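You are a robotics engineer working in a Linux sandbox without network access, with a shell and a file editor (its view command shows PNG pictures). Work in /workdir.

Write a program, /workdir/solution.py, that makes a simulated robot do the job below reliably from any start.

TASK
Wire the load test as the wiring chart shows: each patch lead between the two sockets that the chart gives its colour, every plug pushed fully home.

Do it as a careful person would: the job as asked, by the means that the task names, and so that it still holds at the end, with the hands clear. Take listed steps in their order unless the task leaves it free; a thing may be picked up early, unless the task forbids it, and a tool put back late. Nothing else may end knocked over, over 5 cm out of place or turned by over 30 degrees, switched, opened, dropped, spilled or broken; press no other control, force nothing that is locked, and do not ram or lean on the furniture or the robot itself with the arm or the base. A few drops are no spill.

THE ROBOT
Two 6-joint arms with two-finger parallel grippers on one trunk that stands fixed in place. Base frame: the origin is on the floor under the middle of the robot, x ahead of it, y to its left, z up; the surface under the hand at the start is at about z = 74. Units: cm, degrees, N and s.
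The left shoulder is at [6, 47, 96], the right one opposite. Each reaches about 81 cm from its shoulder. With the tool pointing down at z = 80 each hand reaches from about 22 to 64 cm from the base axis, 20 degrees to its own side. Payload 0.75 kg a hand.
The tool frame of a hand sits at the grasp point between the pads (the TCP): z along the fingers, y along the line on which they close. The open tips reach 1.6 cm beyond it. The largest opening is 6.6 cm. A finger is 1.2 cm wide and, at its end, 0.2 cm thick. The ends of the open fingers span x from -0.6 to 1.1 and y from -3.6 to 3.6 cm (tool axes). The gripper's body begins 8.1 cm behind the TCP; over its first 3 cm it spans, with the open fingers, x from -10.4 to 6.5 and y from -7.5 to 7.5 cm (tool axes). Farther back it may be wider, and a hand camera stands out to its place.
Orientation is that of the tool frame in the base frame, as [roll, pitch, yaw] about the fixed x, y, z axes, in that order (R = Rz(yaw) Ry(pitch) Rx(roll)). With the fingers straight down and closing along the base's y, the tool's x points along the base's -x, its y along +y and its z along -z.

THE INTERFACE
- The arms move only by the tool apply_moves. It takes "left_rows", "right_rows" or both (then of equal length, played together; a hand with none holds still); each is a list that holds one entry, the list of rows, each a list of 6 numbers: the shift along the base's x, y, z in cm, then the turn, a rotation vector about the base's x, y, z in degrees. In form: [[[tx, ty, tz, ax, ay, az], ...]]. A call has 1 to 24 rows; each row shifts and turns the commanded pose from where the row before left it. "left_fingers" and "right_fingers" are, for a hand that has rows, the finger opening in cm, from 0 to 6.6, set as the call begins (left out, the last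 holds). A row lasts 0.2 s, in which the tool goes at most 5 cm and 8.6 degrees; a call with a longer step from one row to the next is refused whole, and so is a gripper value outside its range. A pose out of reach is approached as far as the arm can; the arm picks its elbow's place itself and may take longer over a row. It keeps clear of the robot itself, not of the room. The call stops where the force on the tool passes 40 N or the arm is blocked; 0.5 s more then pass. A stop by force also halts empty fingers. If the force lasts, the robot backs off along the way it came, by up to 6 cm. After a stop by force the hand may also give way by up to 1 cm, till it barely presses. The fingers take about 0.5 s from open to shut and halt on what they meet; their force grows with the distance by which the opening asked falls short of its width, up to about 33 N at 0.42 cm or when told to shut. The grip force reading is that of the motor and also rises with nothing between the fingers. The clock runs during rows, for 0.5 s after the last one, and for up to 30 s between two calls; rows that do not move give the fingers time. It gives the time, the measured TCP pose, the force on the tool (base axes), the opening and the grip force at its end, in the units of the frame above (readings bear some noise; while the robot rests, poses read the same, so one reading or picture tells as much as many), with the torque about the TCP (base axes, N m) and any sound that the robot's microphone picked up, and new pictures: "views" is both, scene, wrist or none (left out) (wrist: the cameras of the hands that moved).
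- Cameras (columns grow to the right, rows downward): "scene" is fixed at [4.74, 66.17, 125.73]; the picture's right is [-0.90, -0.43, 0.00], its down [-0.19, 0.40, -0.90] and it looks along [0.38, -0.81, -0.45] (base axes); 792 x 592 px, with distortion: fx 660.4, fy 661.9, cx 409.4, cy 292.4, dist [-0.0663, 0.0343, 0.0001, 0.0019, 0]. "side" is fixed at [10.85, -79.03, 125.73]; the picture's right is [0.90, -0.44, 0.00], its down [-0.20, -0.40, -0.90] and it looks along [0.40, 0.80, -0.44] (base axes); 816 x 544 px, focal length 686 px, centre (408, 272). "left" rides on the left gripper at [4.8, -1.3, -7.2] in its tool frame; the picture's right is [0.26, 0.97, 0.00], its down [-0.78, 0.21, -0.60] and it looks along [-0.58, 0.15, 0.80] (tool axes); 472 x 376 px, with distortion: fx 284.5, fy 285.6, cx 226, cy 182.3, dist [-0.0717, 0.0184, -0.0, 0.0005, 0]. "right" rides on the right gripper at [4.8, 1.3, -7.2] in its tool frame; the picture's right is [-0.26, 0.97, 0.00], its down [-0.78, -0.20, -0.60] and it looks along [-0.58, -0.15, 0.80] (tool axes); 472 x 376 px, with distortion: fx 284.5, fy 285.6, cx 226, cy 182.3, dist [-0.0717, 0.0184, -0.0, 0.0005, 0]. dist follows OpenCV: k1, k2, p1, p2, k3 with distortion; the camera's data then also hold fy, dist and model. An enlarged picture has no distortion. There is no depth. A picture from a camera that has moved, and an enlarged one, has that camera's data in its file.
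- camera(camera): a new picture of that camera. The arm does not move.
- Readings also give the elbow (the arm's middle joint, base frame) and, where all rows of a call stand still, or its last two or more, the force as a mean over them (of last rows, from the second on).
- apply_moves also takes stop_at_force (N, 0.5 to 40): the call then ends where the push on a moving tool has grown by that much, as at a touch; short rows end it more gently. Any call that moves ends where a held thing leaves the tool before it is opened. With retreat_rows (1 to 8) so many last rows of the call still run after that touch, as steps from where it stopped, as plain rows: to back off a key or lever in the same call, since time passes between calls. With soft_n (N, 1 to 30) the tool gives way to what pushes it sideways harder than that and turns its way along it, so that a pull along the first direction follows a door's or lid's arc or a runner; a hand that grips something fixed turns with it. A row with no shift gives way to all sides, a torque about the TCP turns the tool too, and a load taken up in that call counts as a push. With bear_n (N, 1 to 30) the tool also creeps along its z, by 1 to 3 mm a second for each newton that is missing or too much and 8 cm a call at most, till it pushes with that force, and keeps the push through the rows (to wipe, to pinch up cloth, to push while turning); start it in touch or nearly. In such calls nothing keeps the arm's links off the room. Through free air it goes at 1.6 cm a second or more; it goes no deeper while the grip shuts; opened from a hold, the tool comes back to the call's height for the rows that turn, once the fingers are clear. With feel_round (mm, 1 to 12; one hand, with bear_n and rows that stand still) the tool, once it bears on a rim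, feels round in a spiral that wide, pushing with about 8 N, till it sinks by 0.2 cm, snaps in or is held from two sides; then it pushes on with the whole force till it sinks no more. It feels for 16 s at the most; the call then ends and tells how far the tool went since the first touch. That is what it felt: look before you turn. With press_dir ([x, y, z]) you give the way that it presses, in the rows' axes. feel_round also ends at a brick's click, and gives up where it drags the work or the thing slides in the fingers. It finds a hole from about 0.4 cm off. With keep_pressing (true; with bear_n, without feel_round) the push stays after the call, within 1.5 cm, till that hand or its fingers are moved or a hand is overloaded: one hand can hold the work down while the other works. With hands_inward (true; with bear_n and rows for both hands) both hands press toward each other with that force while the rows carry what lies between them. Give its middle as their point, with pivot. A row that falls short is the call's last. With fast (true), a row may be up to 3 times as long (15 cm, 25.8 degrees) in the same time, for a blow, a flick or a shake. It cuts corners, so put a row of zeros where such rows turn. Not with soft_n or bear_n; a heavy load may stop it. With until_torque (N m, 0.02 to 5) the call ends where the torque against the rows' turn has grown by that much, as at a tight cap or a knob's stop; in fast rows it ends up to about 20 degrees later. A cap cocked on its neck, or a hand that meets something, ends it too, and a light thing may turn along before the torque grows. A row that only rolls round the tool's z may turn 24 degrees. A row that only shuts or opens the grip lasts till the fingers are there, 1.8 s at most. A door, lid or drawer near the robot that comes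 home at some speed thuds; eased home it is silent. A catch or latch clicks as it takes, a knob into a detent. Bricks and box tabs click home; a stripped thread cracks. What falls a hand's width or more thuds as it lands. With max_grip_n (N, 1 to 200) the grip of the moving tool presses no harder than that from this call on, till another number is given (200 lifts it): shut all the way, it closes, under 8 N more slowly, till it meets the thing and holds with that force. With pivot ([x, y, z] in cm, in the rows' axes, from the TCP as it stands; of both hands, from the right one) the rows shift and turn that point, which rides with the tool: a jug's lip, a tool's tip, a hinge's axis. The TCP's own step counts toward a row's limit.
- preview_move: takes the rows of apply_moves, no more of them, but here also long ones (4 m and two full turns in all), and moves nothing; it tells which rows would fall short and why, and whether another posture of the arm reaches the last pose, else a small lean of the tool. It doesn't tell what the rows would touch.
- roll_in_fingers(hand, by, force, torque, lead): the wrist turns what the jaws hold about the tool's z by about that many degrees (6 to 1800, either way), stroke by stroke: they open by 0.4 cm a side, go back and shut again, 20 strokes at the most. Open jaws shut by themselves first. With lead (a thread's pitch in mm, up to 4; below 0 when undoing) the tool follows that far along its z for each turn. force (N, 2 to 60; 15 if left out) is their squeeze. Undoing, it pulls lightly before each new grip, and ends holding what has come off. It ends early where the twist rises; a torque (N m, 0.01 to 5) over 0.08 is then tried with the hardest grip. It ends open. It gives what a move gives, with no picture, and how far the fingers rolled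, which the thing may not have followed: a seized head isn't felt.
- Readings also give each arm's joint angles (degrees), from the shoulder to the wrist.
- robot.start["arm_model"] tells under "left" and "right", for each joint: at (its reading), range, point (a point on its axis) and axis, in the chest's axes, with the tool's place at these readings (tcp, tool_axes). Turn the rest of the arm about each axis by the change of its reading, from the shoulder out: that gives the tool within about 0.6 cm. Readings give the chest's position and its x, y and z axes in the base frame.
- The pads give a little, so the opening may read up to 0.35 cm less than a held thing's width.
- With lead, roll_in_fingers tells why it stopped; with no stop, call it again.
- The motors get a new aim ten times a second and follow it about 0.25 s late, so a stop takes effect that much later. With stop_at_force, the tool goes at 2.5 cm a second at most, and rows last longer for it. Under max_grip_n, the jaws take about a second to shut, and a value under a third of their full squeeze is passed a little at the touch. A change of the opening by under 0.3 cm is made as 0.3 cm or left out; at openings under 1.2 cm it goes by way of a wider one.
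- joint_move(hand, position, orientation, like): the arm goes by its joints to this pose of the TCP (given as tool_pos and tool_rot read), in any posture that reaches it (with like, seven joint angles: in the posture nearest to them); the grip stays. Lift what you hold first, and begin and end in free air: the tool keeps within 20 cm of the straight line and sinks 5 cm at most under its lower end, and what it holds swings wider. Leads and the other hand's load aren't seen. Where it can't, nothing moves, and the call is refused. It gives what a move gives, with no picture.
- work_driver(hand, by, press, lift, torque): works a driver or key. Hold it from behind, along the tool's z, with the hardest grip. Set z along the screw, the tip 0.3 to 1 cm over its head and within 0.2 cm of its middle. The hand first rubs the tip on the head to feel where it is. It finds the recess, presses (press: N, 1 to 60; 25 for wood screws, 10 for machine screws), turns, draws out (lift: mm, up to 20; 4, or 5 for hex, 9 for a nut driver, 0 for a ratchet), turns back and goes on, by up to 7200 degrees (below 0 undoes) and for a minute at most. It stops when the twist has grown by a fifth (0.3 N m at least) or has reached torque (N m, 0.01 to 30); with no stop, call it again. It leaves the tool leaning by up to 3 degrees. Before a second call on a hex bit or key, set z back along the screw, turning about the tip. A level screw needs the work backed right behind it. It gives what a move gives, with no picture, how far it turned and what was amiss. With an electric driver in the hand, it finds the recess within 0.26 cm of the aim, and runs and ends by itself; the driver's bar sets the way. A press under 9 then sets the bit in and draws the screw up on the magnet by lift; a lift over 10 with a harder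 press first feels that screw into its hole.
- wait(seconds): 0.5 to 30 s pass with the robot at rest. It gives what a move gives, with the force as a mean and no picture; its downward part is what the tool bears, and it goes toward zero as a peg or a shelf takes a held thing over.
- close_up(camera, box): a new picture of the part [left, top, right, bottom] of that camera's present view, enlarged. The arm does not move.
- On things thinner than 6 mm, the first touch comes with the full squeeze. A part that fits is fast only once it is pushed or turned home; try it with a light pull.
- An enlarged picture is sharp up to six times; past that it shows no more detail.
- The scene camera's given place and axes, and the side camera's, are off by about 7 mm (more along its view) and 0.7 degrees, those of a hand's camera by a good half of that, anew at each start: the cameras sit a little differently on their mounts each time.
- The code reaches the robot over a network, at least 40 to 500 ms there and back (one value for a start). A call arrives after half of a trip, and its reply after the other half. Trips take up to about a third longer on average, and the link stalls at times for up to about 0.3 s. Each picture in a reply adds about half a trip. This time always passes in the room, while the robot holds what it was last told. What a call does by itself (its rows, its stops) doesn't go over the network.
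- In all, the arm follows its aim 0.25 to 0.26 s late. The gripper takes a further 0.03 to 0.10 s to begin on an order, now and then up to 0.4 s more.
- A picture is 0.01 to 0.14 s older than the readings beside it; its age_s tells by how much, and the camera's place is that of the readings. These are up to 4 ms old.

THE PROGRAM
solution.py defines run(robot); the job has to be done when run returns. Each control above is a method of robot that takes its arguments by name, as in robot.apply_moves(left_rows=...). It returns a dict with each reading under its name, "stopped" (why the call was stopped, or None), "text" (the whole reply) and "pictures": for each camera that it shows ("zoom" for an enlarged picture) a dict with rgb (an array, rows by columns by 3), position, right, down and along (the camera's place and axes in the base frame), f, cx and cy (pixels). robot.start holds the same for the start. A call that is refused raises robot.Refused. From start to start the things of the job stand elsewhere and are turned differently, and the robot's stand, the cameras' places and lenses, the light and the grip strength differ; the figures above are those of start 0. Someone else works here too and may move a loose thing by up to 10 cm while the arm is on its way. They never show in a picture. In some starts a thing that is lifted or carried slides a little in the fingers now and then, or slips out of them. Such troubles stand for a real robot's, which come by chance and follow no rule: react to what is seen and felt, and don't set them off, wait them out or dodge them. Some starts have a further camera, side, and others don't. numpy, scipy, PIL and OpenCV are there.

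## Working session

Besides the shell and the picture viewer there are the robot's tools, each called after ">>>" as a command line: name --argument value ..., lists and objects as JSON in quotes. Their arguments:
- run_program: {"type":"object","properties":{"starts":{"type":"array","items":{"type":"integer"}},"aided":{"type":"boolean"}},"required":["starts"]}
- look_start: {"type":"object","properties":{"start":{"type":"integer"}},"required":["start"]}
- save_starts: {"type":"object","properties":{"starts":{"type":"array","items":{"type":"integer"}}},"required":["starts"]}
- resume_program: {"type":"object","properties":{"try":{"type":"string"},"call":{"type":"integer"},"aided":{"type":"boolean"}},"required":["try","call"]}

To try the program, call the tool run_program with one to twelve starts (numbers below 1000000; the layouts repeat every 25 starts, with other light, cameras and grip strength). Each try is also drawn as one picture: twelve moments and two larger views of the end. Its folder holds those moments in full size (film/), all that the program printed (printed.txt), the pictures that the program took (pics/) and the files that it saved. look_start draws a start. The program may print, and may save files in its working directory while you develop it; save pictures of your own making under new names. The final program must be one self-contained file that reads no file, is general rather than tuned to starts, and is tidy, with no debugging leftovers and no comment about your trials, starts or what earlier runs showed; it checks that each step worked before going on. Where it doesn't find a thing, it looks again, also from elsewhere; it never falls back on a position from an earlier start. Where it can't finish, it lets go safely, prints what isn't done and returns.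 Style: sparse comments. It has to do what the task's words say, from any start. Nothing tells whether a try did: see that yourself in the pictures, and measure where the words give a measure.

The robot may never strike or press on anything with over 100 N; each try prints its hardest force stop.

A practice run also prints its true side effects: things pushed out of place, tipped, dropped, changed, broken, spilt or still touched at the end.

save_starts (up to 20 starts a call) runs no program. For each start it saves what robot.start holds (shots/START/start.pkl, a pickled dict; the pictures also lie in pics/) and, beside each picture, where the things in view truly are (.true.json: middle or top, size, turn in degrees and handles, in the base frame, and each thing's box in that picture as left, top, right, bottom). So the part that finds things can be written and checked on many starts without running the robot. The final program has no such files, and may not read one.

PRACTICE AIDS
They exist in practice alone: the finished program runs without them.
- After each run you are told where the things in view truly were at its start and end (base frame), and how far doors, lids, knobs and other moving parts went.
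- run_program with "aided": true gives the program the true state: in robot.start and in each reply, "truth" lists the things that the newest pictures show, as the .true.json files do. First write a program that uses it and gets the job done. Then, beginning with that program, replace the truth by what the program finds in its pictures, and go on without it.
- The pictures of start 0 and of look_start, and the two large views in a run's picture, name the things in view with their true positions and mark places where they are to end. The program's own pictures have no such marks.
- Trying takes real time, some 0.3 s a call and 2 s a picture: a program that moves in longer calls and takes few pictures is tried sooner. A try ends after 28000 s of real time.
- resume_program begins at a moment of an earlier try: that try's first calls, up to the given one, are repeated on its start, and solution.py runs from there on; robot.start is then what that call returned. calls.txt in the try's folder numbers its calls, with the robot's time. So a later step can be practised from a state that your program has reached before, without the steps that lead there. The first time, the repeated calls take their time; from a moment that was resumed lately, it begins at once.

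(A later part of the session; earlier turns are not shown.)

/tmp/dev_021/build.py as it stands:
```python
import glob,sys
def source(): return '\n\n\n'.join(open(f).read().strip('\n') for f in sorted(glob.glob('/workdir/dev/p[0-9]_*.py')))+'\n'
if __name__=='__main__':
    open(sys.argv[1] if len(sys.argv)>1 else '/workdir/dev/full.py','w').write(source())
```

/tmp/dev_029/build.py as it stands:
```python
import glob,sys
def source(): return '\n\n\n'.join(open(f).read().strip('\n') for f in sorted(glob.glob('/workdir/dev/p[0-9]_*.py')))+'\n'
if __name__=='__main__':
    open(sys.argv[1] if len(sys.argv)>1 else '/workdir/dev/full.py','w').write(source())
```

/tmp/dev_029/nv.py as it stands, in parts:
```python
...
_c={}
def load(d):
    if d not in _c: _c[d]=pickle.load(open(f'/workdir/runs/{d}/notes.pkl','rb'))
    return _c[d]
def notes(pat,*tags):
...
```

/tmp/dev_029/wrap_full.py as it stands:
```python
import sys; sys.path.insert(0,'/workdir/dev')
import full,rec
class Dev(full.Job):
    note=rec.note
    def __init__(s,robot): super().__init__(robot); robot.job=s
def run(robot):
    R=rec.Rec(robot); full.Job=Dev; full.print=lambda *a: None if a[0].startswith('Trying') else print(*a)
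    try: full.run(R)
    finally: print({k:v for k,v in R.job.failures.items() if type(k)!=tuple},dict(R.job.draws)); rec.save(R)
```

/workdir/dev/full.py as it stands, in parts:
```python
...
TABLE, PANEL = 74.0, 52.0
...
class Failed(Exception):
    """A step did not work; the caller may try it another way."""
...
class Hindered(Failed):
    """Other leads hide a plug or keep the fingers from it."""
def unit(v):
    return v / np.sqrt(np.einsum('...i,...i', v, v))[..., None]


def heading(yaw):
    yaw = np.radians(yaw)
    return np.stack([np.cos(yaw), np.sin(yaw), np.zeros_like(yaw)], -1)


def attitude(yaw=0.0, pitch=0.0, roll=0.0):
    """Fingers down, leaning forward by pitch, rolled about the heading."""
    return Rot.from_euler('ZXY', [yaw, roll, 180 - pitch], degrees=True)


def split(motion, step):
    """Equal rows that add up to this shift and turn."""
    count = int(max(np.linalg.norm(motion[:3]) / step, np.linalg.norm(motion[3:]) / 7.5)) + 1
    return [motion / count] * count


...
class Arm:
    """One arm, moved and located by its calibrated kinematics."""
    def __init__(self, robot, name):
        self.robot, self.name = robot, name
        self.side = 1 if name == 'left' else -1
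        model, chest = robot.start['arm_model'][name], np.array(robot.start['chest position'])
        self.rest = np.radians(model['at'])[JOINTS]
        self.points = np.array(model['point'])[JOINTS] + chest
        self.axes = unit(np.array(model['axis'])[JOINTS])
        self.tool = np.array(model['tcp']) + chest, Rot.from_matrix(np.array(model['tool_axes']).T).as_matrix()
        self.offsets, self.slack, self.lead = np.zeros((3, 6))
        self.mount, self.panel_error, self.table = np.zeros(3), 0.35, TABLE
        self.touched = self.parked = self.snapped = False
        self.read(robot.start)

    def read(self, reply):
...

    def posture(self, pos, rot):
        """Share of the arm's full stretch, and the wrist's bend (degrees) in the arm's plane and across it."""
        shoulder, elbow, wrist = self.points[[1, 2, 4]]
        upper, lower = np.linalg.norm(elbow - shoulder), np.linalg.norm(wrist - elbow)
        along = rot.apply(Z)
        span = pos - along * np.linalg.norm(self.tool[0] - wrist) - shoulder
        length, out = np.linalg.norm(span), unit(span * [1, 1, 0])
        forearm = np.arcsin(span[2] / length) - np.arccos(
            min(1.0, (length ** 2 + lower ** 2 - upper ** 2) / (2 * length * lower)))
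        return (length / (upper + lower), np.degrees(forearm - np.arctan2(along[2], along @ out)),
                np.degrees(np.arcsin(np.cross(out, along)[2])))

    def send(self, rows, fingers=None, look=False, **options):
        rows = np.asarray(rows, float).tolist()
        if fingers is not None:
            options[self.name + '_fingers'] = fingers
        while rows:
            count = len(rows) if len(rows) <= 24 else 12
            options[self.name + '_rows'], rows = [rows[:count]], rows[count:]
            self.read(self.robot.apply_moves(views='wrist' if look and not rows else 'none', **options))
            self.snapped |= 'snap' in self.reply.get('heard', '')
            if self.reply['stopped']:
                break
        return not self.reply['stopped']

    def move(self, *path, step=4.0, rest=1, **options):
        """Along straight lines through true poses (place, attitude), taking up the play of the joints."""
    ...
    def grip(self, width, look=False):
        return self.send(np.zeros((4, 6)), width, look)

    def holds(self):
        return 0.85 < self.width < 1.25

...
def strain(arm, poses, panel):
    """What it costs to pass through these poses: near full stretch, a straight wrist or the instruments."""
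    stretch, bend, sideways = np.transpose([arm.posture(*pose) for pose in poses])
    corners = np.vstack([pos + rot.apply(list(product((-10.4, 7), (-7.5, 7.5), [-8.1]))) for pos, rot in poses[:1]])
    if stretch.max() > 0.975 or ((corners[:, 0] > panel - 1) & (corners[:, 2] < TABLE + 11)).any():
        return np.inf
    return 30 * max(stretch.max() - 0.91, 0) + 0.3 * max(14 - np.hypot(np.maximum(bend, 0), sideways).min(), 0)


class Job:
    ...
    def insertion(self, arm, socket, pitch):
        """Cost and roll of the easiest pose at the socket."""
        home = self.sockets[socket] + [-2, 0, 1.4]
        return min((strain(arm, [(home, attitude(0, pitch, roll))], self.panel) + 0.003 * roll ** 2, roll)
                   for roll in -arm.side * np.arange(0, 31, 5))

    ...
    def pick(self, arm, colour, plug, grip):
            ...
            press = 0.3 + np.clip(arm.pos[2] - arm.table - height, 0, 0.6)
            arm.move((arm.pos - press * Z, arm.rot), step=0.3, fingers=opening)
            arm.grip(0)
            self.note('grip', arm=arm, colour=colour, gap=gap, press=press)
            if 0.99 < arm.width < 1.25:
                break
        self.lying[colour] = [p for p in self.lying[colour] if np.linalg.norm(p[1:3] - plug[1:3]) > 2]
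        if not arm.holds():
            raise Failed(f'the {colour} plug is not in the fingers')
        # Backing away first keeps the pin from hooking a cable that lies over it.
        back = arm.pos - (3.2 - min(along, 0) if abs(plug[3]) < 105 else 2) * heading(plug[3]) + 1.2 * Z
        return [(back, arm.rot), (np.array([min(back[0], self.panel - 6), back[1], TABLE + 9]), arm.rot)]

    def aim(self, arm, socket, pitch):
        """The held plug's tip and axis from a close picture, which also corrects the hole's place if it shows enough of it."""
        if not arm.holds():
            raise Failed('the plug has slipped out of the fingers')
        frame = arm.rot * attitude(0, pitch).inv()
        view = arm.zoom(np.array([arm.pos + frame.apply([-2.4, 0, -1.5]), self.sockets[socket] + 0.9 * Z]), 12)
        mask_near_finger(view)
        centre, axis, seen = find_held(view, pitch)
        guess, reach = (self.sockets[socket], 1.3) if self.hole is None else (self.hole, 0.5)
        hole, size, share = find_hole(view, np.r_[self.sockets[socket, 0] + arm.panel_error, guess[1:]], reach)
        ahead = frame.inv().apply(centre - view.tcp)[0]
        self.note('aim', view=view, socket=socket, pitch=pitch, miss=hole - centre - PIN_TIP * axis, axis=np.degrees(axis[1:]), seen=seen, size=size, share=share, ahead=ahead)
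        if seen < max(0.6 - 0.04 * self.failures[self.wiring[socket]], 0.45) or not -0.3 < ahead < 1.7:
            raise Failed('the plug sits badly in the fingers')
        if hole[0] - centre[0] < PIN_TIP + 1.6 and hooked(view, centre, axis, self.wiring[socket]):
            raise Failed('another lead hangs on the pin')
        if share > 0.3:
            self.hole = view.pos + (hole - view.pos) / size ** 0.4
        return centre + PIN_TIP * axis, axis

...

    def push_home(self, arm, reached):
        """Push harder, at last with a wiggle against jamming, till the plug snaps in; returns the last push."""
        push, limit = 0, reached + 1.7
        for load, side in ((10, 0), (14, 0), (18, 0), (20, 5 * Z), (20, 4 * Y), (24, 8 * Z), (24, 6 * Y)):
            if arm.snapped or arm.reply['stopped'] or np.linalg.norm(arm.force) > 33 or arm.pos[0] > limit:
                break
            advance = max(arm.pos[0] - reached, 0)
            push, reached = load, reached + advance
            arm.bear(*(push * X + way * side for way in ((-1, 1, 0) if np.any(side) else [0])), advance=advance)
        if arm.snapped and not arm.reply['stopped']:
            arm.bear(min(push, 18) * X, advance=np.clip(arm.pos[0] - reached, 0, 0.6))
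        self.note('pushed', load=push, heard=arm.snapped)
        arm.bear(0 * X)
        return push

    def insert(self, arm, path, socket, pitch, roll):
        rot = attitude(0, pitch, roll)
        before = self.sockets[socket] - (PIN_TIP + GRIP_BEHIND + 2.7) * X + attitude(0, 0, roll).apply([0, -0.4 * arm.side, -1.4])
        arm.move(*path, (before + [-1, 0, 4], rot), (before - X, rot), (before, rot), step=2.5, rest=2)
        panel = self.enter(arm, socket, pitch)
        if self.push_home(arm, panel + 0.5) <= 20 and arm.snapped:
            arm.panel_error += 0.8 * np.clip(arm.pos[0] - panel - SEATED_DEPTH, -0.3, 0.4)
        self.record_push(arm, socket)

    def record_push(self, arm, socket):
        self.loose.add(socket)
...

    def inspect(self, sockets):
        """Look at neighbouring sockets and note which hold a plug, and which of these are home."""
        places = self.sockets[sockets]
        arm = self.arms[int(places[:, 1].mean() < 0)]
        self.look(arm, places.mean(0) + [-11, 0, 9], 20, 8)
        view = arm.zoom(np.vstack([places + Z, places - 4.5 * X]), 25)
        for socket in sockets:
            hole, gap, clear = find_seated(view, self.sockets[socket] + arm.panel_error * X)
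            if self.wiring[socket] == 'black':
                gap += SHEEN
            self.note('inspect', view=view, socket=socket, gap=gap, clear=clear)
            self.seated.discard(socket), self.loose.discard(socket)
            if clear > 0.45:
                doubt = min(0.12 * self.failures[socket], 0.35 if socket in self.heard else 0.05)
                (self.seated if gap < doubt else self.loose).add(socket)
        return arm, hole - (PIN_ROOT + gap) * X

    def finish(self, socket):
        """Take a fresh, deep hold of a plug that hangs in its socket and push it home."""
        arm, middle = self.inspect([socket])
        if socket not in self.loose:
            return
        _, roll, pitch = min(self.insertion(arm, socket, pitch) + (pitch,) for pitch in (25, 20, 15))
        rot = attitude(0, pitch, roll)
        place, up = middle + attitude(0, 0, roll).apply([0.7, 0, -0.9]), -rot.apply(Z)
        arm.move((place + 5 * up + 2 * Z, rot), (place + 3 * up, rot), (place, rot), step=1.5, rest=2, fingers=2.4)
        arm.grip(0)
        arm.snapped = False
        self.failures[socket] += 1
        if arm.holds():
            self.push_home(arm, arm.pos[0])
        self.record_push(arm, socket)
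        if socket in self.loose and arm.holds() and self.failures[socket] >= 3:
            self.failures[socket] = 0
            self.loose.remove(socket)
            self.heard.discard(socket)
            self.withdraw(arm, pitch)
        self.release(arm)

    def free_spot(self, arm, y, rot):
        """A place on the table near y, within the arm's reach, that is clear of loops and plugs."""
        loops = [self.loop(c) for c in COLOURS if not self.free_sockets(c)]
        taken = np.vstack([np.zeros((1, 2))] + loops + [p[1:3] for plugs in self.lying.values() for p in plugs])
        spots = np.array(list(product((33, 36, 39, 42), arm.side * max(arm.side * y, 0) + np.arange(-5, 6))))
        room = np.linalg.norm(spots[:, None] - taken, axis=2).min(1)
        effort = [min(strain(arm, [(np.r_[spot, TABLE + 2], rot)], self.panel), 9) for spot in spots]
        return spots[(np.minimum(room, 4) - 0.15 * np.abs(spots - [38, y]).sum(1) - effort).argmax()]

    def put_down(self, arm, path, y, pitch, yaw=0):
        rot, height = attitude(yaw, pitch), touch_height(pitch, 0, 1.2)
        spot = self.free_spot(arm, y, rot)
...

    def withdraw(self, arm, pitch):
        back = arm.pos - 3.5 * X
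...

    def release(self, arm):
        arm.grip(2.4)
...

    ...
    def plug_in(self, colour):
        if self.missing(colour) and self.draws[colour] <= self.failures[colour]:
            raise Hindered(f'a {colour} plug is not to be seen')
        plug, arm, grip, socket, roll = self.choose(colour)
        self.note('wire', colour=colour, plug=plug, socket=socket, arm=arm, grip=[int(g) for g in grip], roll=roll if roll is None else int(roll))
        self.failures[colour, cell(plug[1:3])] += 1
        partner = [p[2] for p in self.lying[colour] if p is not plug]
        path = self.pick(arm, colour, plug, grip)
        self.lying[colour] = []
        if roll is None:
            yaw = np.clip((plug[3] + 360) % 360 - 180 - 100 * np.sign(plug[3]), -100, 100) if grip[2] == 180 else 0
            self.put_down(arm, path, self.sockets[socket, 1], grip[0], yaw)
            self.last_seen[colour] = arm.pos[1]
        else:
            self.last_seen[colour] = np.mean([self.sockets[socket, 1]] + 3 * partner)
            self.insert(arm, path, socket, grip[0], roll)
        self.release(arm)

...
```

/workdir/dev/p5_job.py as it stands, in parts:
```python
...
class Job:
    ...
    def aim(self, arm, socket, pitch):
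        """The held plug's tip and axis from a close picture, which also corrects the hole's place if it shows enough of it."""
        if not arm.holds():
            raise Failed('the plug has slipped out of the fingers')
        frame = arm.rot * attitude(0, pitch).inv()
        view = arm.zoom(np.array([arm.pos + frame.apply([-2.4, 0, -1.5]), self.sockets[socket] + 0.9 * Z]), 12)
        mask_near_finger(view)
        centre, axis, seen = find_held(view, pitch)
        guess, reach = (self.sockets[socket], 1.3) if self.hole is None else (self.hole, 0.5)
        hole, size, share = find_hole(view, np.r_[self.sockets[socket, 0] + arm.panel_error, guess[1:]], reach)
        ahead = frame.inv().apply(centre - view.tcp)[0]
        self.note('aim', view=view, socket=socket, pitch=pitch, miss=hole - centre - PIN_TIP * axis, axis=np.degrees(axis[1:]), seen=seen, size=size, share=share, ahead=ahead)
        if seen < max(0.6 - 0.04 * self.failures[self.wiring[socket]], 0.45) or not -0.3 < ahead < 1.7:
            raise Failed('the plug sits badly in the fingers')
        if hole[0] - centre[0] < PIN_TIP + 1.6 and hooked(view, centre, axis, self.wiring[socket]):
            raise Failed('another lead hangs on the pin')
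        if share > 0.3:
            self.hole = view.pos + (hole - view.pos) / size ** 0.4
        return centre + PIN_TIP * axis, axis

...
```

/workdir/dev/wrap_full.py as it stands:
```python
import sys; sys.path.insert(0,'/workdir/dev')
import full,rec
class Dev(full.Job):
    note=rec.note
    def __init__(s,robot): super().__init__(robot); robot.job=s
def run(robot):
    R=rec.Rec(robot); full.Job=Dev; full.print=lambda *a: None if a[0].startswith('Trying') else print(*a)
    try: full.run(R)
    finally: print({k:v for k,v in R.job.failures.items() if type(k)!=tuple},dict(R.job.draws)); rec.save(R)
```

View /workdir/v/a.png

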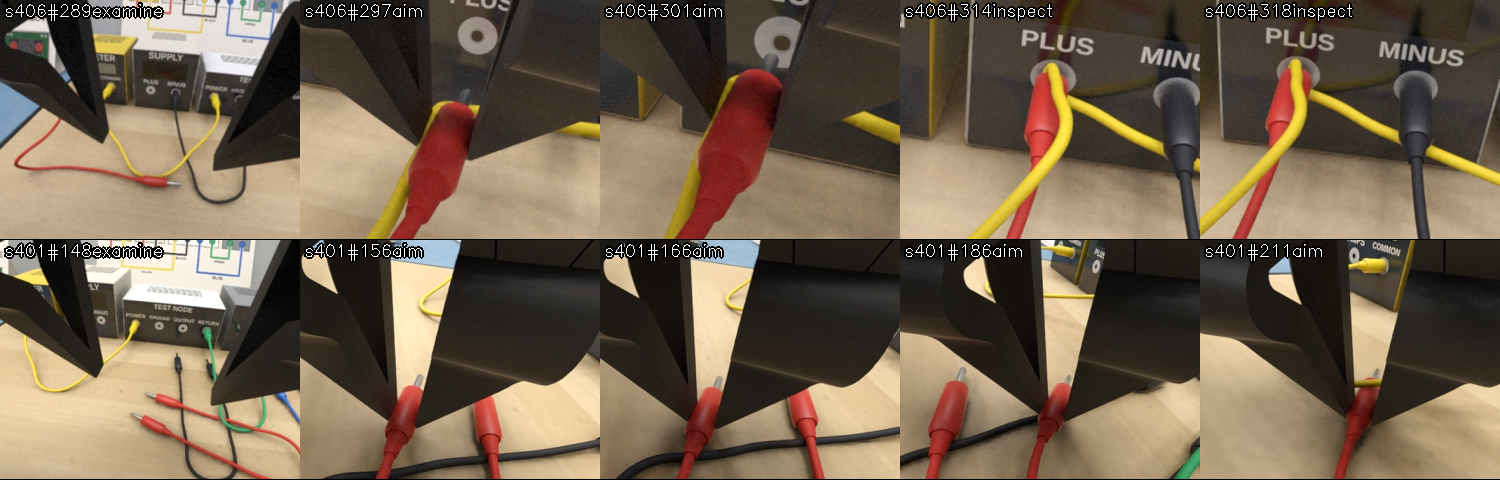

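```bash
cd /workdir; sed -n '/^147 WIRE/,/^ *159 /p' runs/030_start401/log.txt | sed -E 's/ t [0-9.]+//' | cut -c1-190 | tail -9; cat > /tmp/snap.py <<'E'
import sys; sys.path.insert(0,'/workdir/dev')
import nv
from nv import *
T=Counter(); W=[]
for run in sorted(glob.glob('/workdir/runs/02[12459]_*')+glob.glob('/workdir/runs/030*')):
    d=run.split('/')[-1]; C=pickle.load(open(run+'/calls.pkl','rb')); heard=set(); s=None
    for n in notes(d):
        if n['tag']=='wire': s=n['socket']; heard.discard(s)
        if n['tag']=='grip': w=n['arm'].width
        if n['tag']=='inspect': s=n['socket']
        if n['tag']=='trouble' and w: W.append((w,n['text'][:22])); w=None
        if n['tag']=='pushed':
            y=n['sockets'][s,1]; x=None
            for c in C[:n['n']+2][::-1]:
                P=[t for t in c[2].get('truth') or [] if 'plug' in t['name'] and abs(t['centre'][2]-78)<.6 and t['centre'][0]>49.4 and abs(t['centre'][1]-y)<1.5]
                if P: x=P[0]['centre'][0]; break
            if n['heard']: heard.add(s)
            T[s in heard,x]+=1
            if w: W.append((w,'in %s'%x if x==50.7 else 'in')); w=None
        if n['tag']=='state': w=None
    nv._c.clear()
print(sorted(T.items(),key=str))
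for lo,hi in((.85,.99),(.99,1.075),(1.075,1.11),(1.11,1.3)): print(lo,hi,Counter(b for a,b in W if lo<a<=hi))
E
python3 /tmp/snap.py
```

```text
   152 l [33.42, -1.98, 76.04] [-174.1, 17.5, -111.2] F [-3.5, 9.2, 0.6] w 2.57 q4,5 -16 83 row 12 (left hand): the force on the tool changed by as muc 
   153 l [33.47, -2.07, 76.21] [-174.0, 17.4, -111.1] F [-6.4, 10.7, 2.9] w 2.57 q4,5 -16 83  
   154 l [33.5, -2.12, 76.2] [-173.8, 17.3, -111.1] F [-1.8, 4.28, 2.87] w 1.03 q4,5 -16 83  
154 GRIP left colour=red gap=0.00 press=0.32
   155 l [32.59, -3.84, 77.07] [-173.8, 17.4, -110.7] F [-5.1, 11.8, 1.2] w 1.03 q4,5 -16 90  {'left hand out of reach, approached as far as the arm can': 'row 2 (row 2: joint 2 at its end (
156 AIM  socket=0 pitch=15 miss=[18.   25.99  3.57] axis=[52.64  1.75] seen=0.90 size=1.00 share=0.00 ahead=0.69
   157 l [32.39, -4.07, 76.87] [-173.5, 17.1, -111.0] F [2.6, -2.9, 1.7] w 1.03 q4,5 -16 89  {'left hand out of reach, approached as far as the arm can': 'row 1 (row 1: joint 2 at its end (1
158 AIM  socket=0 pitch=15 miss=[18.2  27.49  3.24] axis=[52.48  1.68] seen=0.92 size=1.00 share=0.00 ahead=0.73
   159 l [32.2, -3.98, 76.64] [-173.8, 17.4, -111.2] F [-3.5, 11.6, 2.7] w 1.03 q4,5 -16 89  {'left hand out of reach, approached as far as the arm can': 'row 1 (row 1: joint 2 at its end (1
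[((False, 50.0), 1), ((False, 50.2), 1), ((False, 50.3), 7), ((False, 50.4), 11), ((False, 50.5), 16), ((False, 50.7), 9), ((True, 50.6), 1), ((True, 50.8), 1), ((True, 50.9), 503), ((True, 51.0), 60)]
0.85 0.99 Counter({'the plug sits badly in': 1})
0.99 1.075 Counter({'in': 548, 'the plug sits badly in': 21, 'the pin cannot be line': 4, 'the pin does not find ': 3, 'in 50.7': 3, 'the lead is caught': 2, 'another lead hangs on ': 2, 'the plug has slipped o': 1})
1.075 1.11 Counter({'the plug sits badly in': 2, 'the plug has slipped o': 1, 'in': 1, 'the pin cannot be line': 1, 'the lead is caught': 1})
1.11 1.3 Counter({'in 50.7': 1})
```

```bash
cd /workdir; grep -h "out of reach" runs/02[2459]*/log.txt runs/030*/log.txt | grep -oE "joint [0-9] at its end \([^)]*\)|row [0-9]+: [a-z ]+" | sed -E 's/row [0-9]+: //' | sort | uniq -c; grep -c "out of reach" runs/02[2459]*/log.txt runs/030*/log.txt | grep -v ":0" | paste -sd' '; grep -m1 "out of reach" runs/030_start401/log.txt | cut -c100-500; python3 - <<'E'
import pickle
s=pickle.load(open('/workdir/runs/030_start401/start.pkl','rb'))
for h in('left','right'): print(s['arm_model'][h]['range'])
C=pickle.load(open('/workdir/runs/030_start401/calls.pkl','rb'))
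print(C[153][2]['left_joint angles'],C[154][2]['left_joint angles'])
import glob,numpy as np
Q=[]
for r in glob.glob('/workdir/runs/029*')+glob.glob('/workdir/runs/030*'):
    for c in pickle.load(open(r+'/calls.pkl','rb')):
        if 'left_joint angles' in c[2]: Q.append([c[2]['left_joint angles'],c[2]['right_joint angles']])
Q=np.array(Q); print(Q.min(0),Q.max(0))
E
```

```text
     17 joint 
      1 the arm is stretched
runs/024_start123/log.txt:1 runs/030_start401/log.txt:17
.6 {'left hand out of reach, approached as far as the arm can': 'row 2 (row 2: joint 2 at its end (1 is at the shoulder); short by 1.7 cm and 0.0 degrees)'}
[[-175.0, 175.0], [-104.0, 70.0], [0.0, 0.0], [2.0, 178.0], [-175.0, 175.0], [-105.0, 126.0], [-175.0, 175.0]]
[[-175.0, 175.0], [-104.0, 70.0], [0.0, 0.0], [2.0, 178.0], [-175.0, 175.0], [-105.0, 126.0], [-175.0, 175.0]]
[66.5, 65.5, 0.0, 39.7, -16.6, 83.2, 137.7] [68.0, 70.7, 0.0, 27.6, -16.3, 90.4, 137.4]
[[ 12.  -32.6   0.   15.5 -72.   11.3 -96. ]
 [ 12.1 -32.8   0.   23.4 -82.4  10.9 -66.1]] [[ 81.3  71.4   0.  144.7  49.9 106.2 158.6]
 [ 84.   67.7   0.  138.5  51.2 105.8 164.5]]
```

```bash
cd /workdir; python3 - <<'E'
p='dev/p1_base.py'; s=open(p).read()
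s=s.replace('''        self.points = np.array(model['point'])''','''        self.shoulder_room = model['range'][1][1] - model['at'][1]
        self.points = np.array(model['point'])''')
old=s[s.index("    def posture(self"):s.index("    def send(self")]
new='''    def posture(self, pos, rot):
        """Share of the full stretch; in degrees the shoulder's room and the wrist's bend in and across the arm's plane."""
        shoulder, elbow, wrist = self.points[[1, 2, 4]]
        upper, lower = np.linalg.norm(elbow - shoulder), np.linalg.norm(wrist - elbow)
        along = rot.apply(Z)
        span = pos - along * np.linalg.norm(self.tool[0] - wrist) - shoulder
        length, out = np.linalg.norm(span), unit(span * [1, 1, 0])
        upper_arm, forearm = (
            np.arcsin(span[2] / length) + way * np.arccos(min(1.0, (length ** 2 + a * a - b * b) / (2 * length * a)))
            for way, a, b in ((1, upper, lower), (-1, lower, upper)))
        return (length / (upper + lower),
                self.shoulder_room + np.degrees(upper_arm - np.arcsin(unit(elbow - shoulder)[2])),
                np.degrees(forearm - np.arctan2(along[2], along @ out)), np.degrees(np.arcsin(np.cross(out, along)[2])))

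'''
s=s.replace(old,new); open(p,'w').write(s)

p='dev/p5_job.py'; s=open(p).read()
s=s.replace('''near full stretch, a straight wrist or the instruments."""
    stretch, bend, sideways''','''near full stretch, a joint's end, a straight wrist or the instruments."""
    stretch, room, bend, sideways''')
s=s.replace("    if stretch.max() > 0.975 or ((corners","    if stretch.max() > 0.975 or room.min() < 2 or ((corners")
s=s.replace("""    return 30 * max(stretch.max() - 0.91, 0) + 0.3 * max(14 - np.hypot(np.maximum(bend, 0), sideways).min(), 0)
""","""    return (30 * max(stretch.max() - 0.91, 0) + 0.3 * max(8 - room.min(), 0)
            + 0.3 * max(14 - np.hypot(np.maximum(bend, 0), sideways).min(), 0))
""")
s=s.replace("""            raise Failed(f'the {colour} plug is not in the fingers')
""","""            raise Failed(f'the {colour} plug is not in the fingers')
        if arm.width > 1.085 + 0.02 * self.failures[colour]:
            raise Hindered(f'another lead is gripped with the {colour} plug')
""")
old=s[s.index("        back = arm.pos - (3.2"):s.index("    def aim(self")]
s=s.replace(old,"""        back = 3.2 - min(along, 0) if abs(plug[3]) < 105 else 2
        arm.move((arm.pos - back * heading(plug[3]) + 1.2 * Z, arm.rot), step=2.5, rest=0)
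        return np.array([min(arm.pos[0], self.panel - 6), arm.pos[1], TABLE + 9]), arm.rot

""")
s=s.replace("""    def insert(self, arm, path, socket""","""    def insert(self, arm, lifted, socket""").replace("arm.move(*path, (before + [-1, 0, 4], rot)","arm.move(lifted, (before + [-1, 0, 4], rot)")
s=s.replace("        path = self.pick(arm","        lifted = self.pick(arm").replace("self.put_down(arm, path, self.sockets[socket, 1]","self.put_down(arm, [lifted], self.sockets[socket, 1]").replace("self.insert(arm, path, socket","self.insert(arm, lifted, socket")
old=s[s.index("        self.record_push(arm, socket)\n\n    def record_push"):s.index("    def inspect(self")]
s=s.replace(old,"""        self.heard.discard(socket)
        self.record_push(arm, socket)

    def record_push(self, arm, socket):
        self.seated.discard(socket), self.loose.discard(socket)
        (self.seated if arm.snapped else self.loose).add(socket)
        if arm.snapped:
            self.heard.add(socket)

""")
s=s.replace('''and which of these are home."""''','''and which of these have snapped in and look home."""''')
s=s.replace("""                doubt = min(0.12 * self.failures[socket], 0.35 if socket in self.heard else 0.05)
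                (self.seated if gap < doubt else self.loose).add(socket)
""","""                home = socket in self.heard and gap < min(0.12 * self.failures[socket], 0.35)
                (self.seated if home else self.loose).add(socket)
""")
old=s[s.index("    def finish(self"):s.index("    def free_spot(self")]
s=s.replace(old,'''    def finish(self, socket):
        """Take a fresh, deep hold of a plug that hangs in its socket and push it home; pull it out if it will not go."""
        arm, middle = self.inspect([socket])
        if socket not in self.loose | self.seated:
            return
        _, roll, pitch = min(self.insertion(arm, socket, pitch) + (pitch,) for pitch in (25, 20, 15))
        rot = attitude(0, pitch, roll)
        place, up = middle + attitude(0, 0, roll).apply([0.7, 0, -0.9]), -rot.apply(Z)
        arm.move((place + 5 * up + 2 * Z, rot), (place + 3 * up, rot), (place, rot), step=1.5, rest=2, fingers=2.4)
        arm.grip(0)
        arm.snapped = False
        self.failures[socket] += 1
        if arm.holds():
            self.push_home(arm, arm.pos[0], 20 if socket in self.heard and self.failures[socket] < 2 else 24)
        if arm.holds() and not arm.snapped and socket in self.loose and self.failures[socket] >= 3:
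            self.failures[socket] = 0
            self.loose.remove(socket)
            self.withdraw(arm, pitch)
            return self.release(arm)
        self.record_push(arm, socket)
        self.release(arm)
        if not arm.snapped:
            self.inspect([socket])

''')
s=s.replace("def push_home(self, arm, reached):","def push_home(self, arm, reached, most=24):")
s=s.replace("            if arm.snapped or arm.reply['stopped'] or np.linalg","            if arm.snapped or load > most or arm.reply['stopped'] or np.linalg")
open(p,'w').write(s)
E
python3 dev/build.py; python3 - <<'E'
import sys,pickle; sys.path.insert(0,'/workdir/dev')
from full import *
class R: start=pickle.load(open('/workdir/runs/030_start401/start.pkl','rb'))
C=pickle.load(open('/workdir/runs/030_start401/calls.pkl','rb'))
for h in('left','right'):
    a=Arm(R,h); E=[]
    for c in C:
        if h+'_joint angles' in c[2]:
            a.read(c[2]); E.append((70-c[2][h+'_joint angles'][1],*a.posture(*a.reading)[:2]))
    E=np.array(E); print(h,np.percentile(E[:,0]-E[:,2],[0,50,100]).round(1),E[E[:,0].argsort()[[0,40,60]]].round(2).tolist())
E
```

```text
left [-0.3 -0.   0.1] [[-1.4, 0.99, -1.24], [16.5, 0.91, 16.5], [20.0, 0.85, 20.02]]
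right [-0.1 -0.   0.1] [[12.7, 0.92, 12.65], [18.4, 0.9, 18.31], [24.6, 0.83, 24.51]]
```

```bash
cd /workdir; python3 - <<'E'
p='dev/p5_job.py'; s=open(p).read()
s=s.replace("""        if seen < max(0.6 - 0.04 * self.failures[self.wiring[socket]], 0.45) or not -0.3 < ahead < 1.7:
""","""        leeway = min(self.failures[self.wiring[socket]], 4)
        if seen < 0.6 - 0.04 * leeway or not -0.35 - 0.1 * leeway < ahead < 1.7:
""")
open(p,'w').write(s)
E
python3 dev/build.py; cp dev/wrap_full.py solution.py; python3 -c "import sys; sys.path.insert(0,'dev'); import full"
```

```text
(no output)
```

>>> run_program --starts '[506,501,524,519,508,507,512,523]' --aided true

```text
start 506: the program ran to its end; ended at 646 s after 276 calls; force stops 0; side effects: none; picture: runs/031_start506/film.png
truly, at the start (base frame, cm): yellow patch lead middle [32.0, 26.7, 74.4]; yellow patch plug middle [42.3, 30.8, 74.6], turned -81.0 degrees; yellow patch plug middle [43.2, 26.5, 74.6], turned -82.0 degrees; red patch lead middle [29.5, 21.6, 74.4]; red patch plug middle [40.5, 19.9, 74.6], turned -109.0 degrees; red patch plug middle [39.1, 16.4, 74.6], turned -105.0 degrees; green patch lead middle [26.7, 3.4, 74.3]; green patch plug middle [35.9, 9.7, 74.6], turned -69.0 degrees; green patch plug middle [37.8, 5.1, 74.6], turned -69.0 degrees; black patch lead middle [35.1, 8.8, 74.2]; black patch plug middle [46.2, 10.2, 74.6], turned -95.0 degrees; black patch plug middle [45.8, 5.4, 74.6], turned -95.0 degrees; blue patch lead middle [27.3, -9.8, 74.3]; blue patch plug middle [38.5, -10.3, 74.6], turned -105.0 degrees; blue patch plug middle [37.3, -15.0, 74.6], turned -105.0 degrees; mains adapter box middle [39.1, -27.5, 76.0], turned -6.0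 degrees
truly, at the end (base frame, cm): yellow patch lead middle [41.3, 17.6, 76.2]; yellow patch plug middle [50.9, 26.8, 78.0], turned -90.0 degrees; yellow patch plug middle [50.9, 8.6, 78.0], turned -90.0 degrees; red patch lead middle [41.0, 25.6, 77.3]; red patch plug middle [50.9, 31.2, 78.0], turned 90.0 degrees; red patch plug middle [50.9, 19.7, 78.0], turned 92.0 degrees; green patch lead middle [40.2, -8.0, 76.2]; green patch plug middle [50.9, -4.6, 78.0], turned -89.0 degrees; green patch plug middle [50.9, -11.0, 78.0], turned -90.0 degrees; black patch lead middle [40.4, 9.6, 76.2]; black patch plug middle [50.9, 15.3, 78.0], turned -90.0 degrees; black patch plug middle [50.9, 4.2, 78.0], turned -90.0 degrees; blue patch lead middle [40.8, -7.8, 76.2]; blue patch plug middle [50.9, -0.2, 78.0], turned -90.0 degrees; blue patch plug middle [50.9, -15.4, 78.0], turned -90.0 degrees; shipping carton left bottom flap middle [29.1, -43.5, 74.8], turned to 0.0 degrees (shut 90.0, open 0.0)
truly, parts that move: shipping carton left bottom flap turns from 90 (shut) to 0 (open) degrees: 0 at the start, 0 to 0 on the way, 0 at the end
All leads are wired as the chart shows.
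{'red': 0.3} {}

start 501: the program ran to its end; ended at 927 s after 362 calls; force stops 0; side effects: none; picture: runs/031_start501/film.png
truly, at the start (base frame, cm): yellow patch lead middle [28.3, 24.6, 74.3]; yellow patch plug middle [39.5, 25.5, 74.6], turned -98.0 degrees; yellow patch plug middle [38.8, 20.7, 74.6], turned -98.0 degrees; red patch lead middle [33.2, 8.8, 74.4]; red patch plug middle [41.9, 15.7, 74.6], turned -67.0 degrees; red patch plug middle [44.1, 11.4, 74.6], turned -63.0 degrees; green patch lead middle [30.1, 8.3, 74.5]; green patch plug middle [41.4, 6.3, 74.6], turned -111.0 degrees; green patch plug middle [38.3, 0.8, 74.6], turned -124.0 degrees; black patch lead middle [35.7, -6.7, 74.3]; black patch plug middle [46.7, -4.9, 74.6], turned -93.0 degrees; black patch plug middle [46.4, -9.6, 74.6], turned -93.0 degrees; blue patch lead middle [32.0, -24.7, 74.3]; blue patch plug middle [42.2, -20.0, 74.6], turned -78.0 degrees; blue patch plug middle [43.2, -24.7, 74.6], turned -78.0 degrees; burnt power module middle [34.1, 44.0, 74.9], turned -84.0 degrees
truly, at the end (base frame, cm): yellow patch lead middle [41.4, 12.5, 76.0]; yellow patch plug middle [50.9, 21.8, 78.0], turned -90.0 degrees; yellow patch plug middle [50.9, 3.6, 78.0], turned -90.0 degrees; red patch lead middle [43.4, 17.6, 76.8]; red patch plug middle [50.9, 26.2, 78.0], turned 90.0 degrees; red patch plug middle [50.9, 14.7, 78.0], turned 89.0 degrees; green patch lead middle [40.2, -13.7, 76.6]; green patch plug middle [50.9, -9.6, 78.0], turned -90.0 degrees; green patch plug middle [50.9, -16.0, 78.0], turned -90.0 degrees; black patch lead middle [40.5, 4.7, 76.1]; black patch plug middle [50.9, 10.3, 78.0], turned -90.0 degrees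; black patch plug middle [51.0, -0.8, 78.0], turned -90.0 degrees; blue patch lead middle [41.4, -13.4, 76.4]; blue patch plug middle [50.9, -5.2, 78.0], turned -90.0 degrees; blue patch plug middle [50.9, -20.4, 78.0], turned -90.0 degrees; long thumb nut middle [34.1, 55.6, 79.6], turned -90.0 degrees
truly, parts that move: shipping carton left bottom flap turns from 90 (shut) to 0 (open) degrees: 0 at the start, 0 to 0 on the way, 0 at the end; shipping carton left wall turns from 90 (shut) to 0 (open) degrees: 2 at the start, 2 to 2 on the way, 2 at the end
All leads are wired as the chart shows.
{'green': 4, 'red': 0.3, 'blue': 1} {'green': 4, 'blue': 1}

start 524: the program ran to its end; ended at 956 s after 382 calls; force stops 0; side effects: none; picture: runs/031_start524/film.png
truly, at the start (base frame, cm): yellow patch lead middle [28.2, 24.7, 74.3]; yellow patch plug middle [38.6, 28.7, 74.6], turned -82.0 degrees; yellow patch plug middle [39.3, 24.0, 74.6], turned -82.0 degrees; red patch lead middle [27.9, 15.8, 74.3]; red patch plug middle [38.3, 19.8, 74.6], turned -81.0 degrees; red patch plug middle [39.0, 15.1, 74.6], turned -81.0 degrees; green patch lead middle [33.6, 3.3, 74.3]; green patch plug middle [42.0, 9.6, 74.6], turned -53.0 degrees; green patch plug middle [44.8, 5.7, 74.6], turned -53.0 degrees; black patch lead middle [28.0, -3.0, 74.3]; black patch plug middle [38.9, -0.3, 74.6], turned -88.0 degrees; black patch plug middle [39.0, -5.0, 74.6], turned -88.0 degrees; blue patch lead middle [36.1, -8.8, 74.2]; blue patch plug middle [46.6, -4.5, 74.6], turned -84.0 degrees; blue patch plug middle [47.1, -9.2, 74.6], turned -84.0 degrees; mains adapter box middle [39.1, -27.5, 76.0], turned -6.0 degrees
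truly, at the end (base frame, cm): yellow patch lead middle [41.2, 17.5, 76.7]; yellow patch plug middle [50.9, 26.8, 78.0], turned -90.0 degrees; yellow patch plug middle [50.9, 8.6, 78.0], turned -90.0 degrees; red patch lead middle [42.4, 24.9, 77.3]; red patch plug middle [50.9, 31.2, 78.0], turned -90.0 degrees; red patch plug middle [50.9, 19.7, 78.0], turned -90.0 degrees; green patch lead middle [40.5, -5.9, 76.2]; green patch plug middle [50.9, -4.6, 78.0], turned -90.0 degrees; green patch plug middle [50.9, -11.0, 78.0], turned -90.0 degrees; black patch lead middle [40.8, 7.6, 76.7]; black patch plug middle [50.9, 15.3, 78.0], turned -89.0 degrees; black patch plug middle [50.9, 4.2, 78.0], turned -90.0 degrees; blue patch lead middle [40.9, -8.2, 76.1]; blue patch plug middle [50.9, -0.2, 78.0], turned -89.0 degrees; blue patch plug middle [51.0, -15.4, 78.0], turned -90.0 degrees; shipping carton left bottom flap middle [29.1, -43.5, 74.8], turned to 0.0 degrees (shut 90.0, open 0.0)
truly, parts that move: shipping carton left bottom flap turns from 90 (shut) to 0 (open) degrees: 0 at the start, 0 to 0 on the way, 0 at the end; shipping carton left wall turns from 90 (shut) to 0 (open) degrees: 2 at the start, 2 to 2 on the way, 2 at the end
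All leads are wired as the chart shows.
{'green': 2, 'yellow': 3, 0: 1, 5: 1} {'green': 2, 'yellow': 2}

start 519: the program ran to its end; ended at 1034 s after 414 calls; force stops 0; side effects: none; picture: runs/031_start519/film.png
truly, at the start (base frame, cm): yellow patch lead middle [30.6, 7.7, 74.6]; yellow patch plug middle [38.7, 15.1, 74.6], turned -62.0 degrees; yellow patch plug middle [41.7, 10.7, 74.6], turned -67.0 degrees; red patch lead middle [32.9, 6.2, 74.4]; red patch plug middle [44.2, 5.8, 74.6], turned -107.0 degrees; red patch plug middle [42.7, 1.2, 74.6], turned -104.0 degrees; green patch lead middle [34.3, -16.1, 74.3]; green patch plug middle [43.1, -11.9, 74.6], turned -57.0 degrees; green patch plug middle [45.7, -15.9, 74.6], turned -57.0 degrees; black patch lead middle [28.6, -20.7, 74.3]; black patch plug middle [39.8, -20.5, 74.6], turned -102.0 degrees; black patch plug middle [38.8, -25.2, 74.6], turned -102.0 degrees; blue patch lead middle [30.0, -35.8, 74.3]; blue patch plug middle [41.0, -33.9, 74.6], turned -93.0 degrees; blue patch plug middle [40.8, -38.7, 74.6], turned -93.0 degrees; burnt power module middle [34.1, 29.0, 74.9], turned -84.0 degrees
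truly, at the end (base frame, cm): yellow patch lead middle [46.0, -3.3, 77.6]; yellow patch plug middle [50.9, 6.8, 78.0], turned 91.0 degrees; yellow patch plug middle [50.9, -11.4, 78.0], turned 90.0 degrees; red patch lead middle [42.4, 2.1, 75.9]; red patch plug middle [50.9, 11.2, 78.0], turned -90.0 degrees; red patch plug middle [50.9, -0.3, 78.0], turned -90.0 degrees; green patch lead middle [41.2, -24.6, 76.1]; green patch plug middle [50.9, -24.6, 78.0], turned -90.0 degrees; green patch plug middle [50.9, -31.0, 78.0], turned -91.0 degrees; black patch lead middle [40.5, -10.2, 76.1]; black patch plug middle [50.9, -4.7, 78.0], turned -90.0 degrees; black patch plug middle [50.9, -15.8, 78.0], turned -90.0 degrees; blue patch lead middle [40.8, -27.9, 76.3]; blue patch plug middle [50.9, -20.2, 78.0], turned -90.0 degrees; blue patch plug middle [50.9, -35.4, 78.0], turned -90.0 degrees; long thumb nut middle [34.1, 49.4, 79.6], turned -90.0 degrees
All leads are wired as the chart shows.
{'yellow': 4, 'blue': 2} {'yellow': 3, 'blue': 2}

start 508: the program ran to its end; ended at 813 s after 358 calls; force stops 0; side effects: none; picture: runs/031_start508/film.png
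truly, at the start (base frame, cm): yellow patch lead middle [29.7, 19.5, 74.3]; yellow patch plug middle [40.6, 22.2, 74.6], turned -86.0 degrees; yellow patch plug middle [40.5, 18.7, 74.6], turned -85.0 degrees; red patch lead middle [29.4, 15.3, 74.4]; red patch plug middle [40.2, 12.9, 74.6], turned -113.0 degrees; red patch plug middle [38.6, 9.3, 74.6], turned -112.0 degrees; green patch lead middle [36.1, -7.4, 74.3]; green patch plug middle [44.5, 0.0, 74.6], turned -61.0 degrees; green patch plug middle [46.8, -4.2, 74.6], turned -61.0 degrees; black patch lead middle [29.4, -12.7, 74.4]; black patch plug middle [40.3, -10.9, 74.6], turned -92.0 degrees; black patch plug middle [40.4, -15.9, 74.6], turned -95.0 degrees; blue patch lead middle [35.5, -31.9, 74.3]; blue patch plug middle [43.9, -24.6, 74.6], turned -60.0 degrees; blue patch plug middle [46.3, -28.8, 74.6], turned -60.0 degrees; mains adapter box middle [39.1, -37.5, 76.0], turned -6.0 degrees
truly, at the end (base frame, cm): yellow patch lead middle [41.3, 7.7, 76.1]; yellow patch plug middle [50.9, 16.8, 78.0], turned -90.0 degrees; yellow patch plug middle [50.9, -1.4, 78.0], turned -91.0 degrees; red patch lead middle [41.7, 17.4, 76.8]; red patch plug middle [50.9, 21.2, 78.0], turned 90.0 degrees; red patch plug middle [50.9, 9.7, 78.0], turned 90.0 degrees; green patch lead middle [40.2, -17.7, 76.2]; green patch plug middle [50.9, -14.6, 78.0], turned -90.0 degrees; green patch plug middle [50.9, -21.0, 78.0], turned -90.0 degrees; black patch lead middle [40.4, -0.1, 76.2]; black patch plug middle [50.9, 5.3, 78.0], turned -90.0 degrees; black patch plug middle [50.9, -5.8, 78.0], turned -90.0 degrees; blue patch lead middle [40.7, -17.3, 76.6]; blue patch plug middle [51.0, -10.2, 78.0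], turned -90.0 degrees; blue patch plug middle [50.9, -25.4, 78.0], turned -90.0 degrees; long thumb nut middle [34.1, 50.6, 79.6], turned -90.0 degrees
truly, parts that move: shipping carton left bottom flap turns from 90 (shut) to 0 (open) degrees: 0 at the start, 0 to 0 on the way, 0 at the end
All leads are wired as the chart shows.
{'red': 2.3, 2: 1, 3: 1, 'blue': 2} {'red': 2, 'blue': 2}

start 507: the program ran to its end; ended at 827 s after 313 calls; force stops 0; side effects: none; picture: runs/031_start507/film.png
truly, at the start (base frame, cm): yellow patch lead middle [31.9, 27.2, 74.3]; yellow patch plug middle [42.6, 24.0, 74.6], turned -120.0 degrees; yellow patch plug middle [40.2, 19.8, 74.6], turned -120.0 degrees; red patch lead middle [26.4, 7.2, 74.3]; red patch plug middle [36.9, 10.9, 74.6], turned -83.0 degrees; red patch plug middle [37.5, 6.2, 74.6], turned -83.0 degrees; green patch lead middle [36.7, -2.0, 74.3]; green patch plug middle [44.7, 5.9, 74.6], turned -58.0 degrees; green patch plug middle [47.2, 1.9, 74.6], turned -58.0 degrees; black patch lead middle [29.4, -10.4, 74.3]; black patch plug middle [40.6, -10.7, 74.6], turned -104.0 degrees; black patch plug middle [39.5, -15.3, 74.6], turned -104.0 degrees; blue patch lead middle [29.2, -17.8, 74.3]; blue patch plug middle [39.9, -21.2, 74.6], turned -120.0 degrees; blue patch plug middle [37.5, -25.4, 74.6], turned -120.0 degrees; mains adapter box middle [39.1, -37.5, 76.0], turned -6.0 degrees
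truly, at the end (base frame, cm): yellow patch lead middle [41.3, 7.7, 76.1]; yellow patch plug middle [50.9, 16.8, 78.0], turned -90.0 degrees; yellow patch plug middle [50.9, -1.4, 78.0], turned -90.0 degrees; red patch lead middle [40.5, 15.5, 76.1]; red patch plug middle [50.9, 21.2, 78.0], turned -90.0 degrees; red patch plug middle [50.9, 9.7, 78.0], turned -90.0 degrees; green patch lead middle [40.2, -17.8, 76.2]; green patch plug middle [50.9, -14.6, 78.0], turned -90.0 degrees; green patch plug middle [50.9, -21.0, 78.0], turned -90.0 degrees; black patch lead middle [40.4, -0.1, 76.2]; black patch plug middle [50.9, 5.3, 78.0], turned -90.0 degrees; black patch plug middle [50.9, -5.8, 78.0], turned -90.0 degrees; blue patch lead middle [40.8, -17.9, 76.4]; blue patch plug middle [50.9, -10.2, 78.0], turned -90.0 degrees; blue patch plug middle [50.9, -25.4, 78.0], turned -90.0 degrees; long thumb nut middle [34.1, 50.6, 79.6], turned -90.0 degrees
All leads are wired as the chart shows.
{4: 1, 3: 1, 5: 1} {}

start 512: the program ran to its end; ended at 947 s after 412 calls; force stops 0; side effects: none; picture: runs/031_start512/film.png
truly, at the start (base frame, cm): yellow patch lead middle [28.8, 17.1, 74.3]; yellow patch plug middle [39.8, 19.4, 74.6], turned -88.0 degrees; yellow patch plug middle [39.5, 14.6, 74.6], turned -93.0 degrees; red patch lead middle [27.3, 8.7, 74.3]; red patch plug middle [38.5, 10.8, 74.6], turned -88.0 degrees; red patch plug middle [37.9, 6.2, 74.6], turned -93.0 degrees; green patch lead middle [28.4, 1.6, 74.3]; green patch plug middle [39.6, 0.8, 74.6], turned -107.0 degrees; green patch plug middle [38.2, -3.8, 74.6], turned -106.0 degrees; black patch lead middle [35.3, -6.8, 74.3]; black patch plug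 middle [46.4, -5.5, 74.6], turned -96.0 degrees; black patch plug middle [45.9, -10.3, 74.6], turned -96.0 degrees; blue patch lead middle [35.2, -23.7, 74.3]; blue patch plug middle [45.4, -19.1, 74.6], turned -78.0 degrees; blue patch plug middle [46.4, -23.8, 74.6], turned -78.0 degrees; burnt power module middle [34.1, 39.0, 74.9], turned -84.0 degrees
truly, at the end (base frame, cm): yellow patch lead middle [41.3, 7.8, 76.1]; yellow patch plug middle [50.9, 16.8, 78.0], turned -90.0 degrees; yellow patch plug middle [50.9, -1.4, 78.0], turned -91.0 degrees; red patch lead middle [40.5, 15.4, 76.2]; red patch plug middle [50.9, 21.2, 78.0], turned -91.0 degrees; red patch plug middle [50.9, 9.7, 78.0], turned -90.0 degrees; green patch lead middle [42.2, -13.9, 77.1]; green patch plug middle [50.9, -14.6, 78.0], turned -90.0 degrees; green patch plug middle [50.9, -21.0, 78.0], turned -90.0 degrees; black patch lead middle [40.8, -1.3, 78.5]; black patch plug middle [50.9, -5.8, 78.0], turned 90.0 degrees; black patch plug middle [50.9, 5.3, 78.0], turned -90.0 degrees; blue patch lead middle [40.9, -17.5, 75.9]; blue patch plug middle [50.9, -10.2, 78.0], turned -90.0 degrees; blue patch plug middle [50.9, -25.4, 78.0], turned -90.0 degrees; long thumb nut middle [34.1, 50.6, 79.6], turned -90.0 degrees
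truly, parts that move: shipping carton left bottom flap turns from 90 (shut) to 0 (open) degrees: 0 at the start, 0 to 0 on the way, 0 at the end
All leads are wired as the chart shows.
{'red': 1, 'blue': 2, 'black': 1, 3: 1} {'red': 1, 'blue': 1, 'black': 1}

start 523: the program ran to its end; ended at 739 s after 319 calls; force stops 0; side effects: none; picture: runs/031_start523/film.png
truly, at the start (base frame, cm): yellow patch lead middle [34.0, 19.7, 74.3]; yellow patch plug middle [44.2, 24.2, 74.6], turned -77.0 degrees; yellow patch plug middle [45.1, 19.5, 74.6], turned -86.0 degrees; red patch lead middle [27.6, 9.7, 74.3]; red patch plug middle [37.8, 11.0, 74.6], turned -96.0 degrees; red patch plug middle [39.0, 6.9, 74.6], turned -99.0 degrees; green patch lead middle [32.8, -0.9, 74.3]; green patch plug middle [43.7, 1.5, 74.6], turned -90.0 degrees; green patch plug middle [43.7, -3.3, 74.6], turned -90.0 degrees; black patch lead middle [27.5, -12.0, 74.3]; black patch plug middle [38.4, -9.5, 74.6], turned -90.0 degrees; black patch plug middle [38.4, -14.3, 74.6], turned -90.0 degrees; blue patch lead middle [38.7, -15.8, 74.2]; blue patch plug middle [48.7, -10.6, 74.6], turned -98.0 degrees; blue patch plug middle [48.1, -15.3, 74.6], turned -98.0 degrees; mains adapter box middle [39.1, -37.5, 76.0], turned -6.0 degrees
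truly, at the end (base frame, cm): yellow patch lead middle [41.4, 8.9, 76.6]; yellow patch plug middle [50.9, 16.8, 78.0], turned -90.0 degrees; yellow patch plug middle [51.0, -1.4, 78.0], turned -90.0 degrees; red patch lead middle [41.1, 13.2, 76.4]; red patch plug middle [50.9, 21.2, 78.0], turned -90.0 degrees; red patch plug middle [50.9, 9.7, 78.0], turned -90.0 degrees; green patch lead middle [40.3, -17.3, 76.1]; green patch plug middle [50.9, -14.6, 78.0], turned -90.0 degrees; green patch plug middle [50.9, -21.0, 78.0], turned -90.0 degrees; black patch lead middle [40.6, -1.3, 76.0]; black patch plug middle [50.9, 5.3, 78.0], turned -90.0 degrees; black patch plug middle [50.9, -5.8, 78.0], turned -90.0 degrees; blue patch lead middle [41.5, -19.3, 76.2]; blue patch plug middle [50.9, -10.2, 78.0], turned -90.0 degrees; blue patch plug middle [50.9, -25.4, 78.0], turned -90.0 degrees; long thumb nut middle [34.1, 50.6, 79.6], turned -90.0 degrees
truly, parts that move: shipping carton left bottom flap turns from 90 (shut) to 0 (open) degrees: 0 at the start, 0 to 0 on the way, 0 at the end
All leads are wired as the chart shows.
{3: 1, 'yellow': 1, 4: 1} {'yellow': 1}
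```

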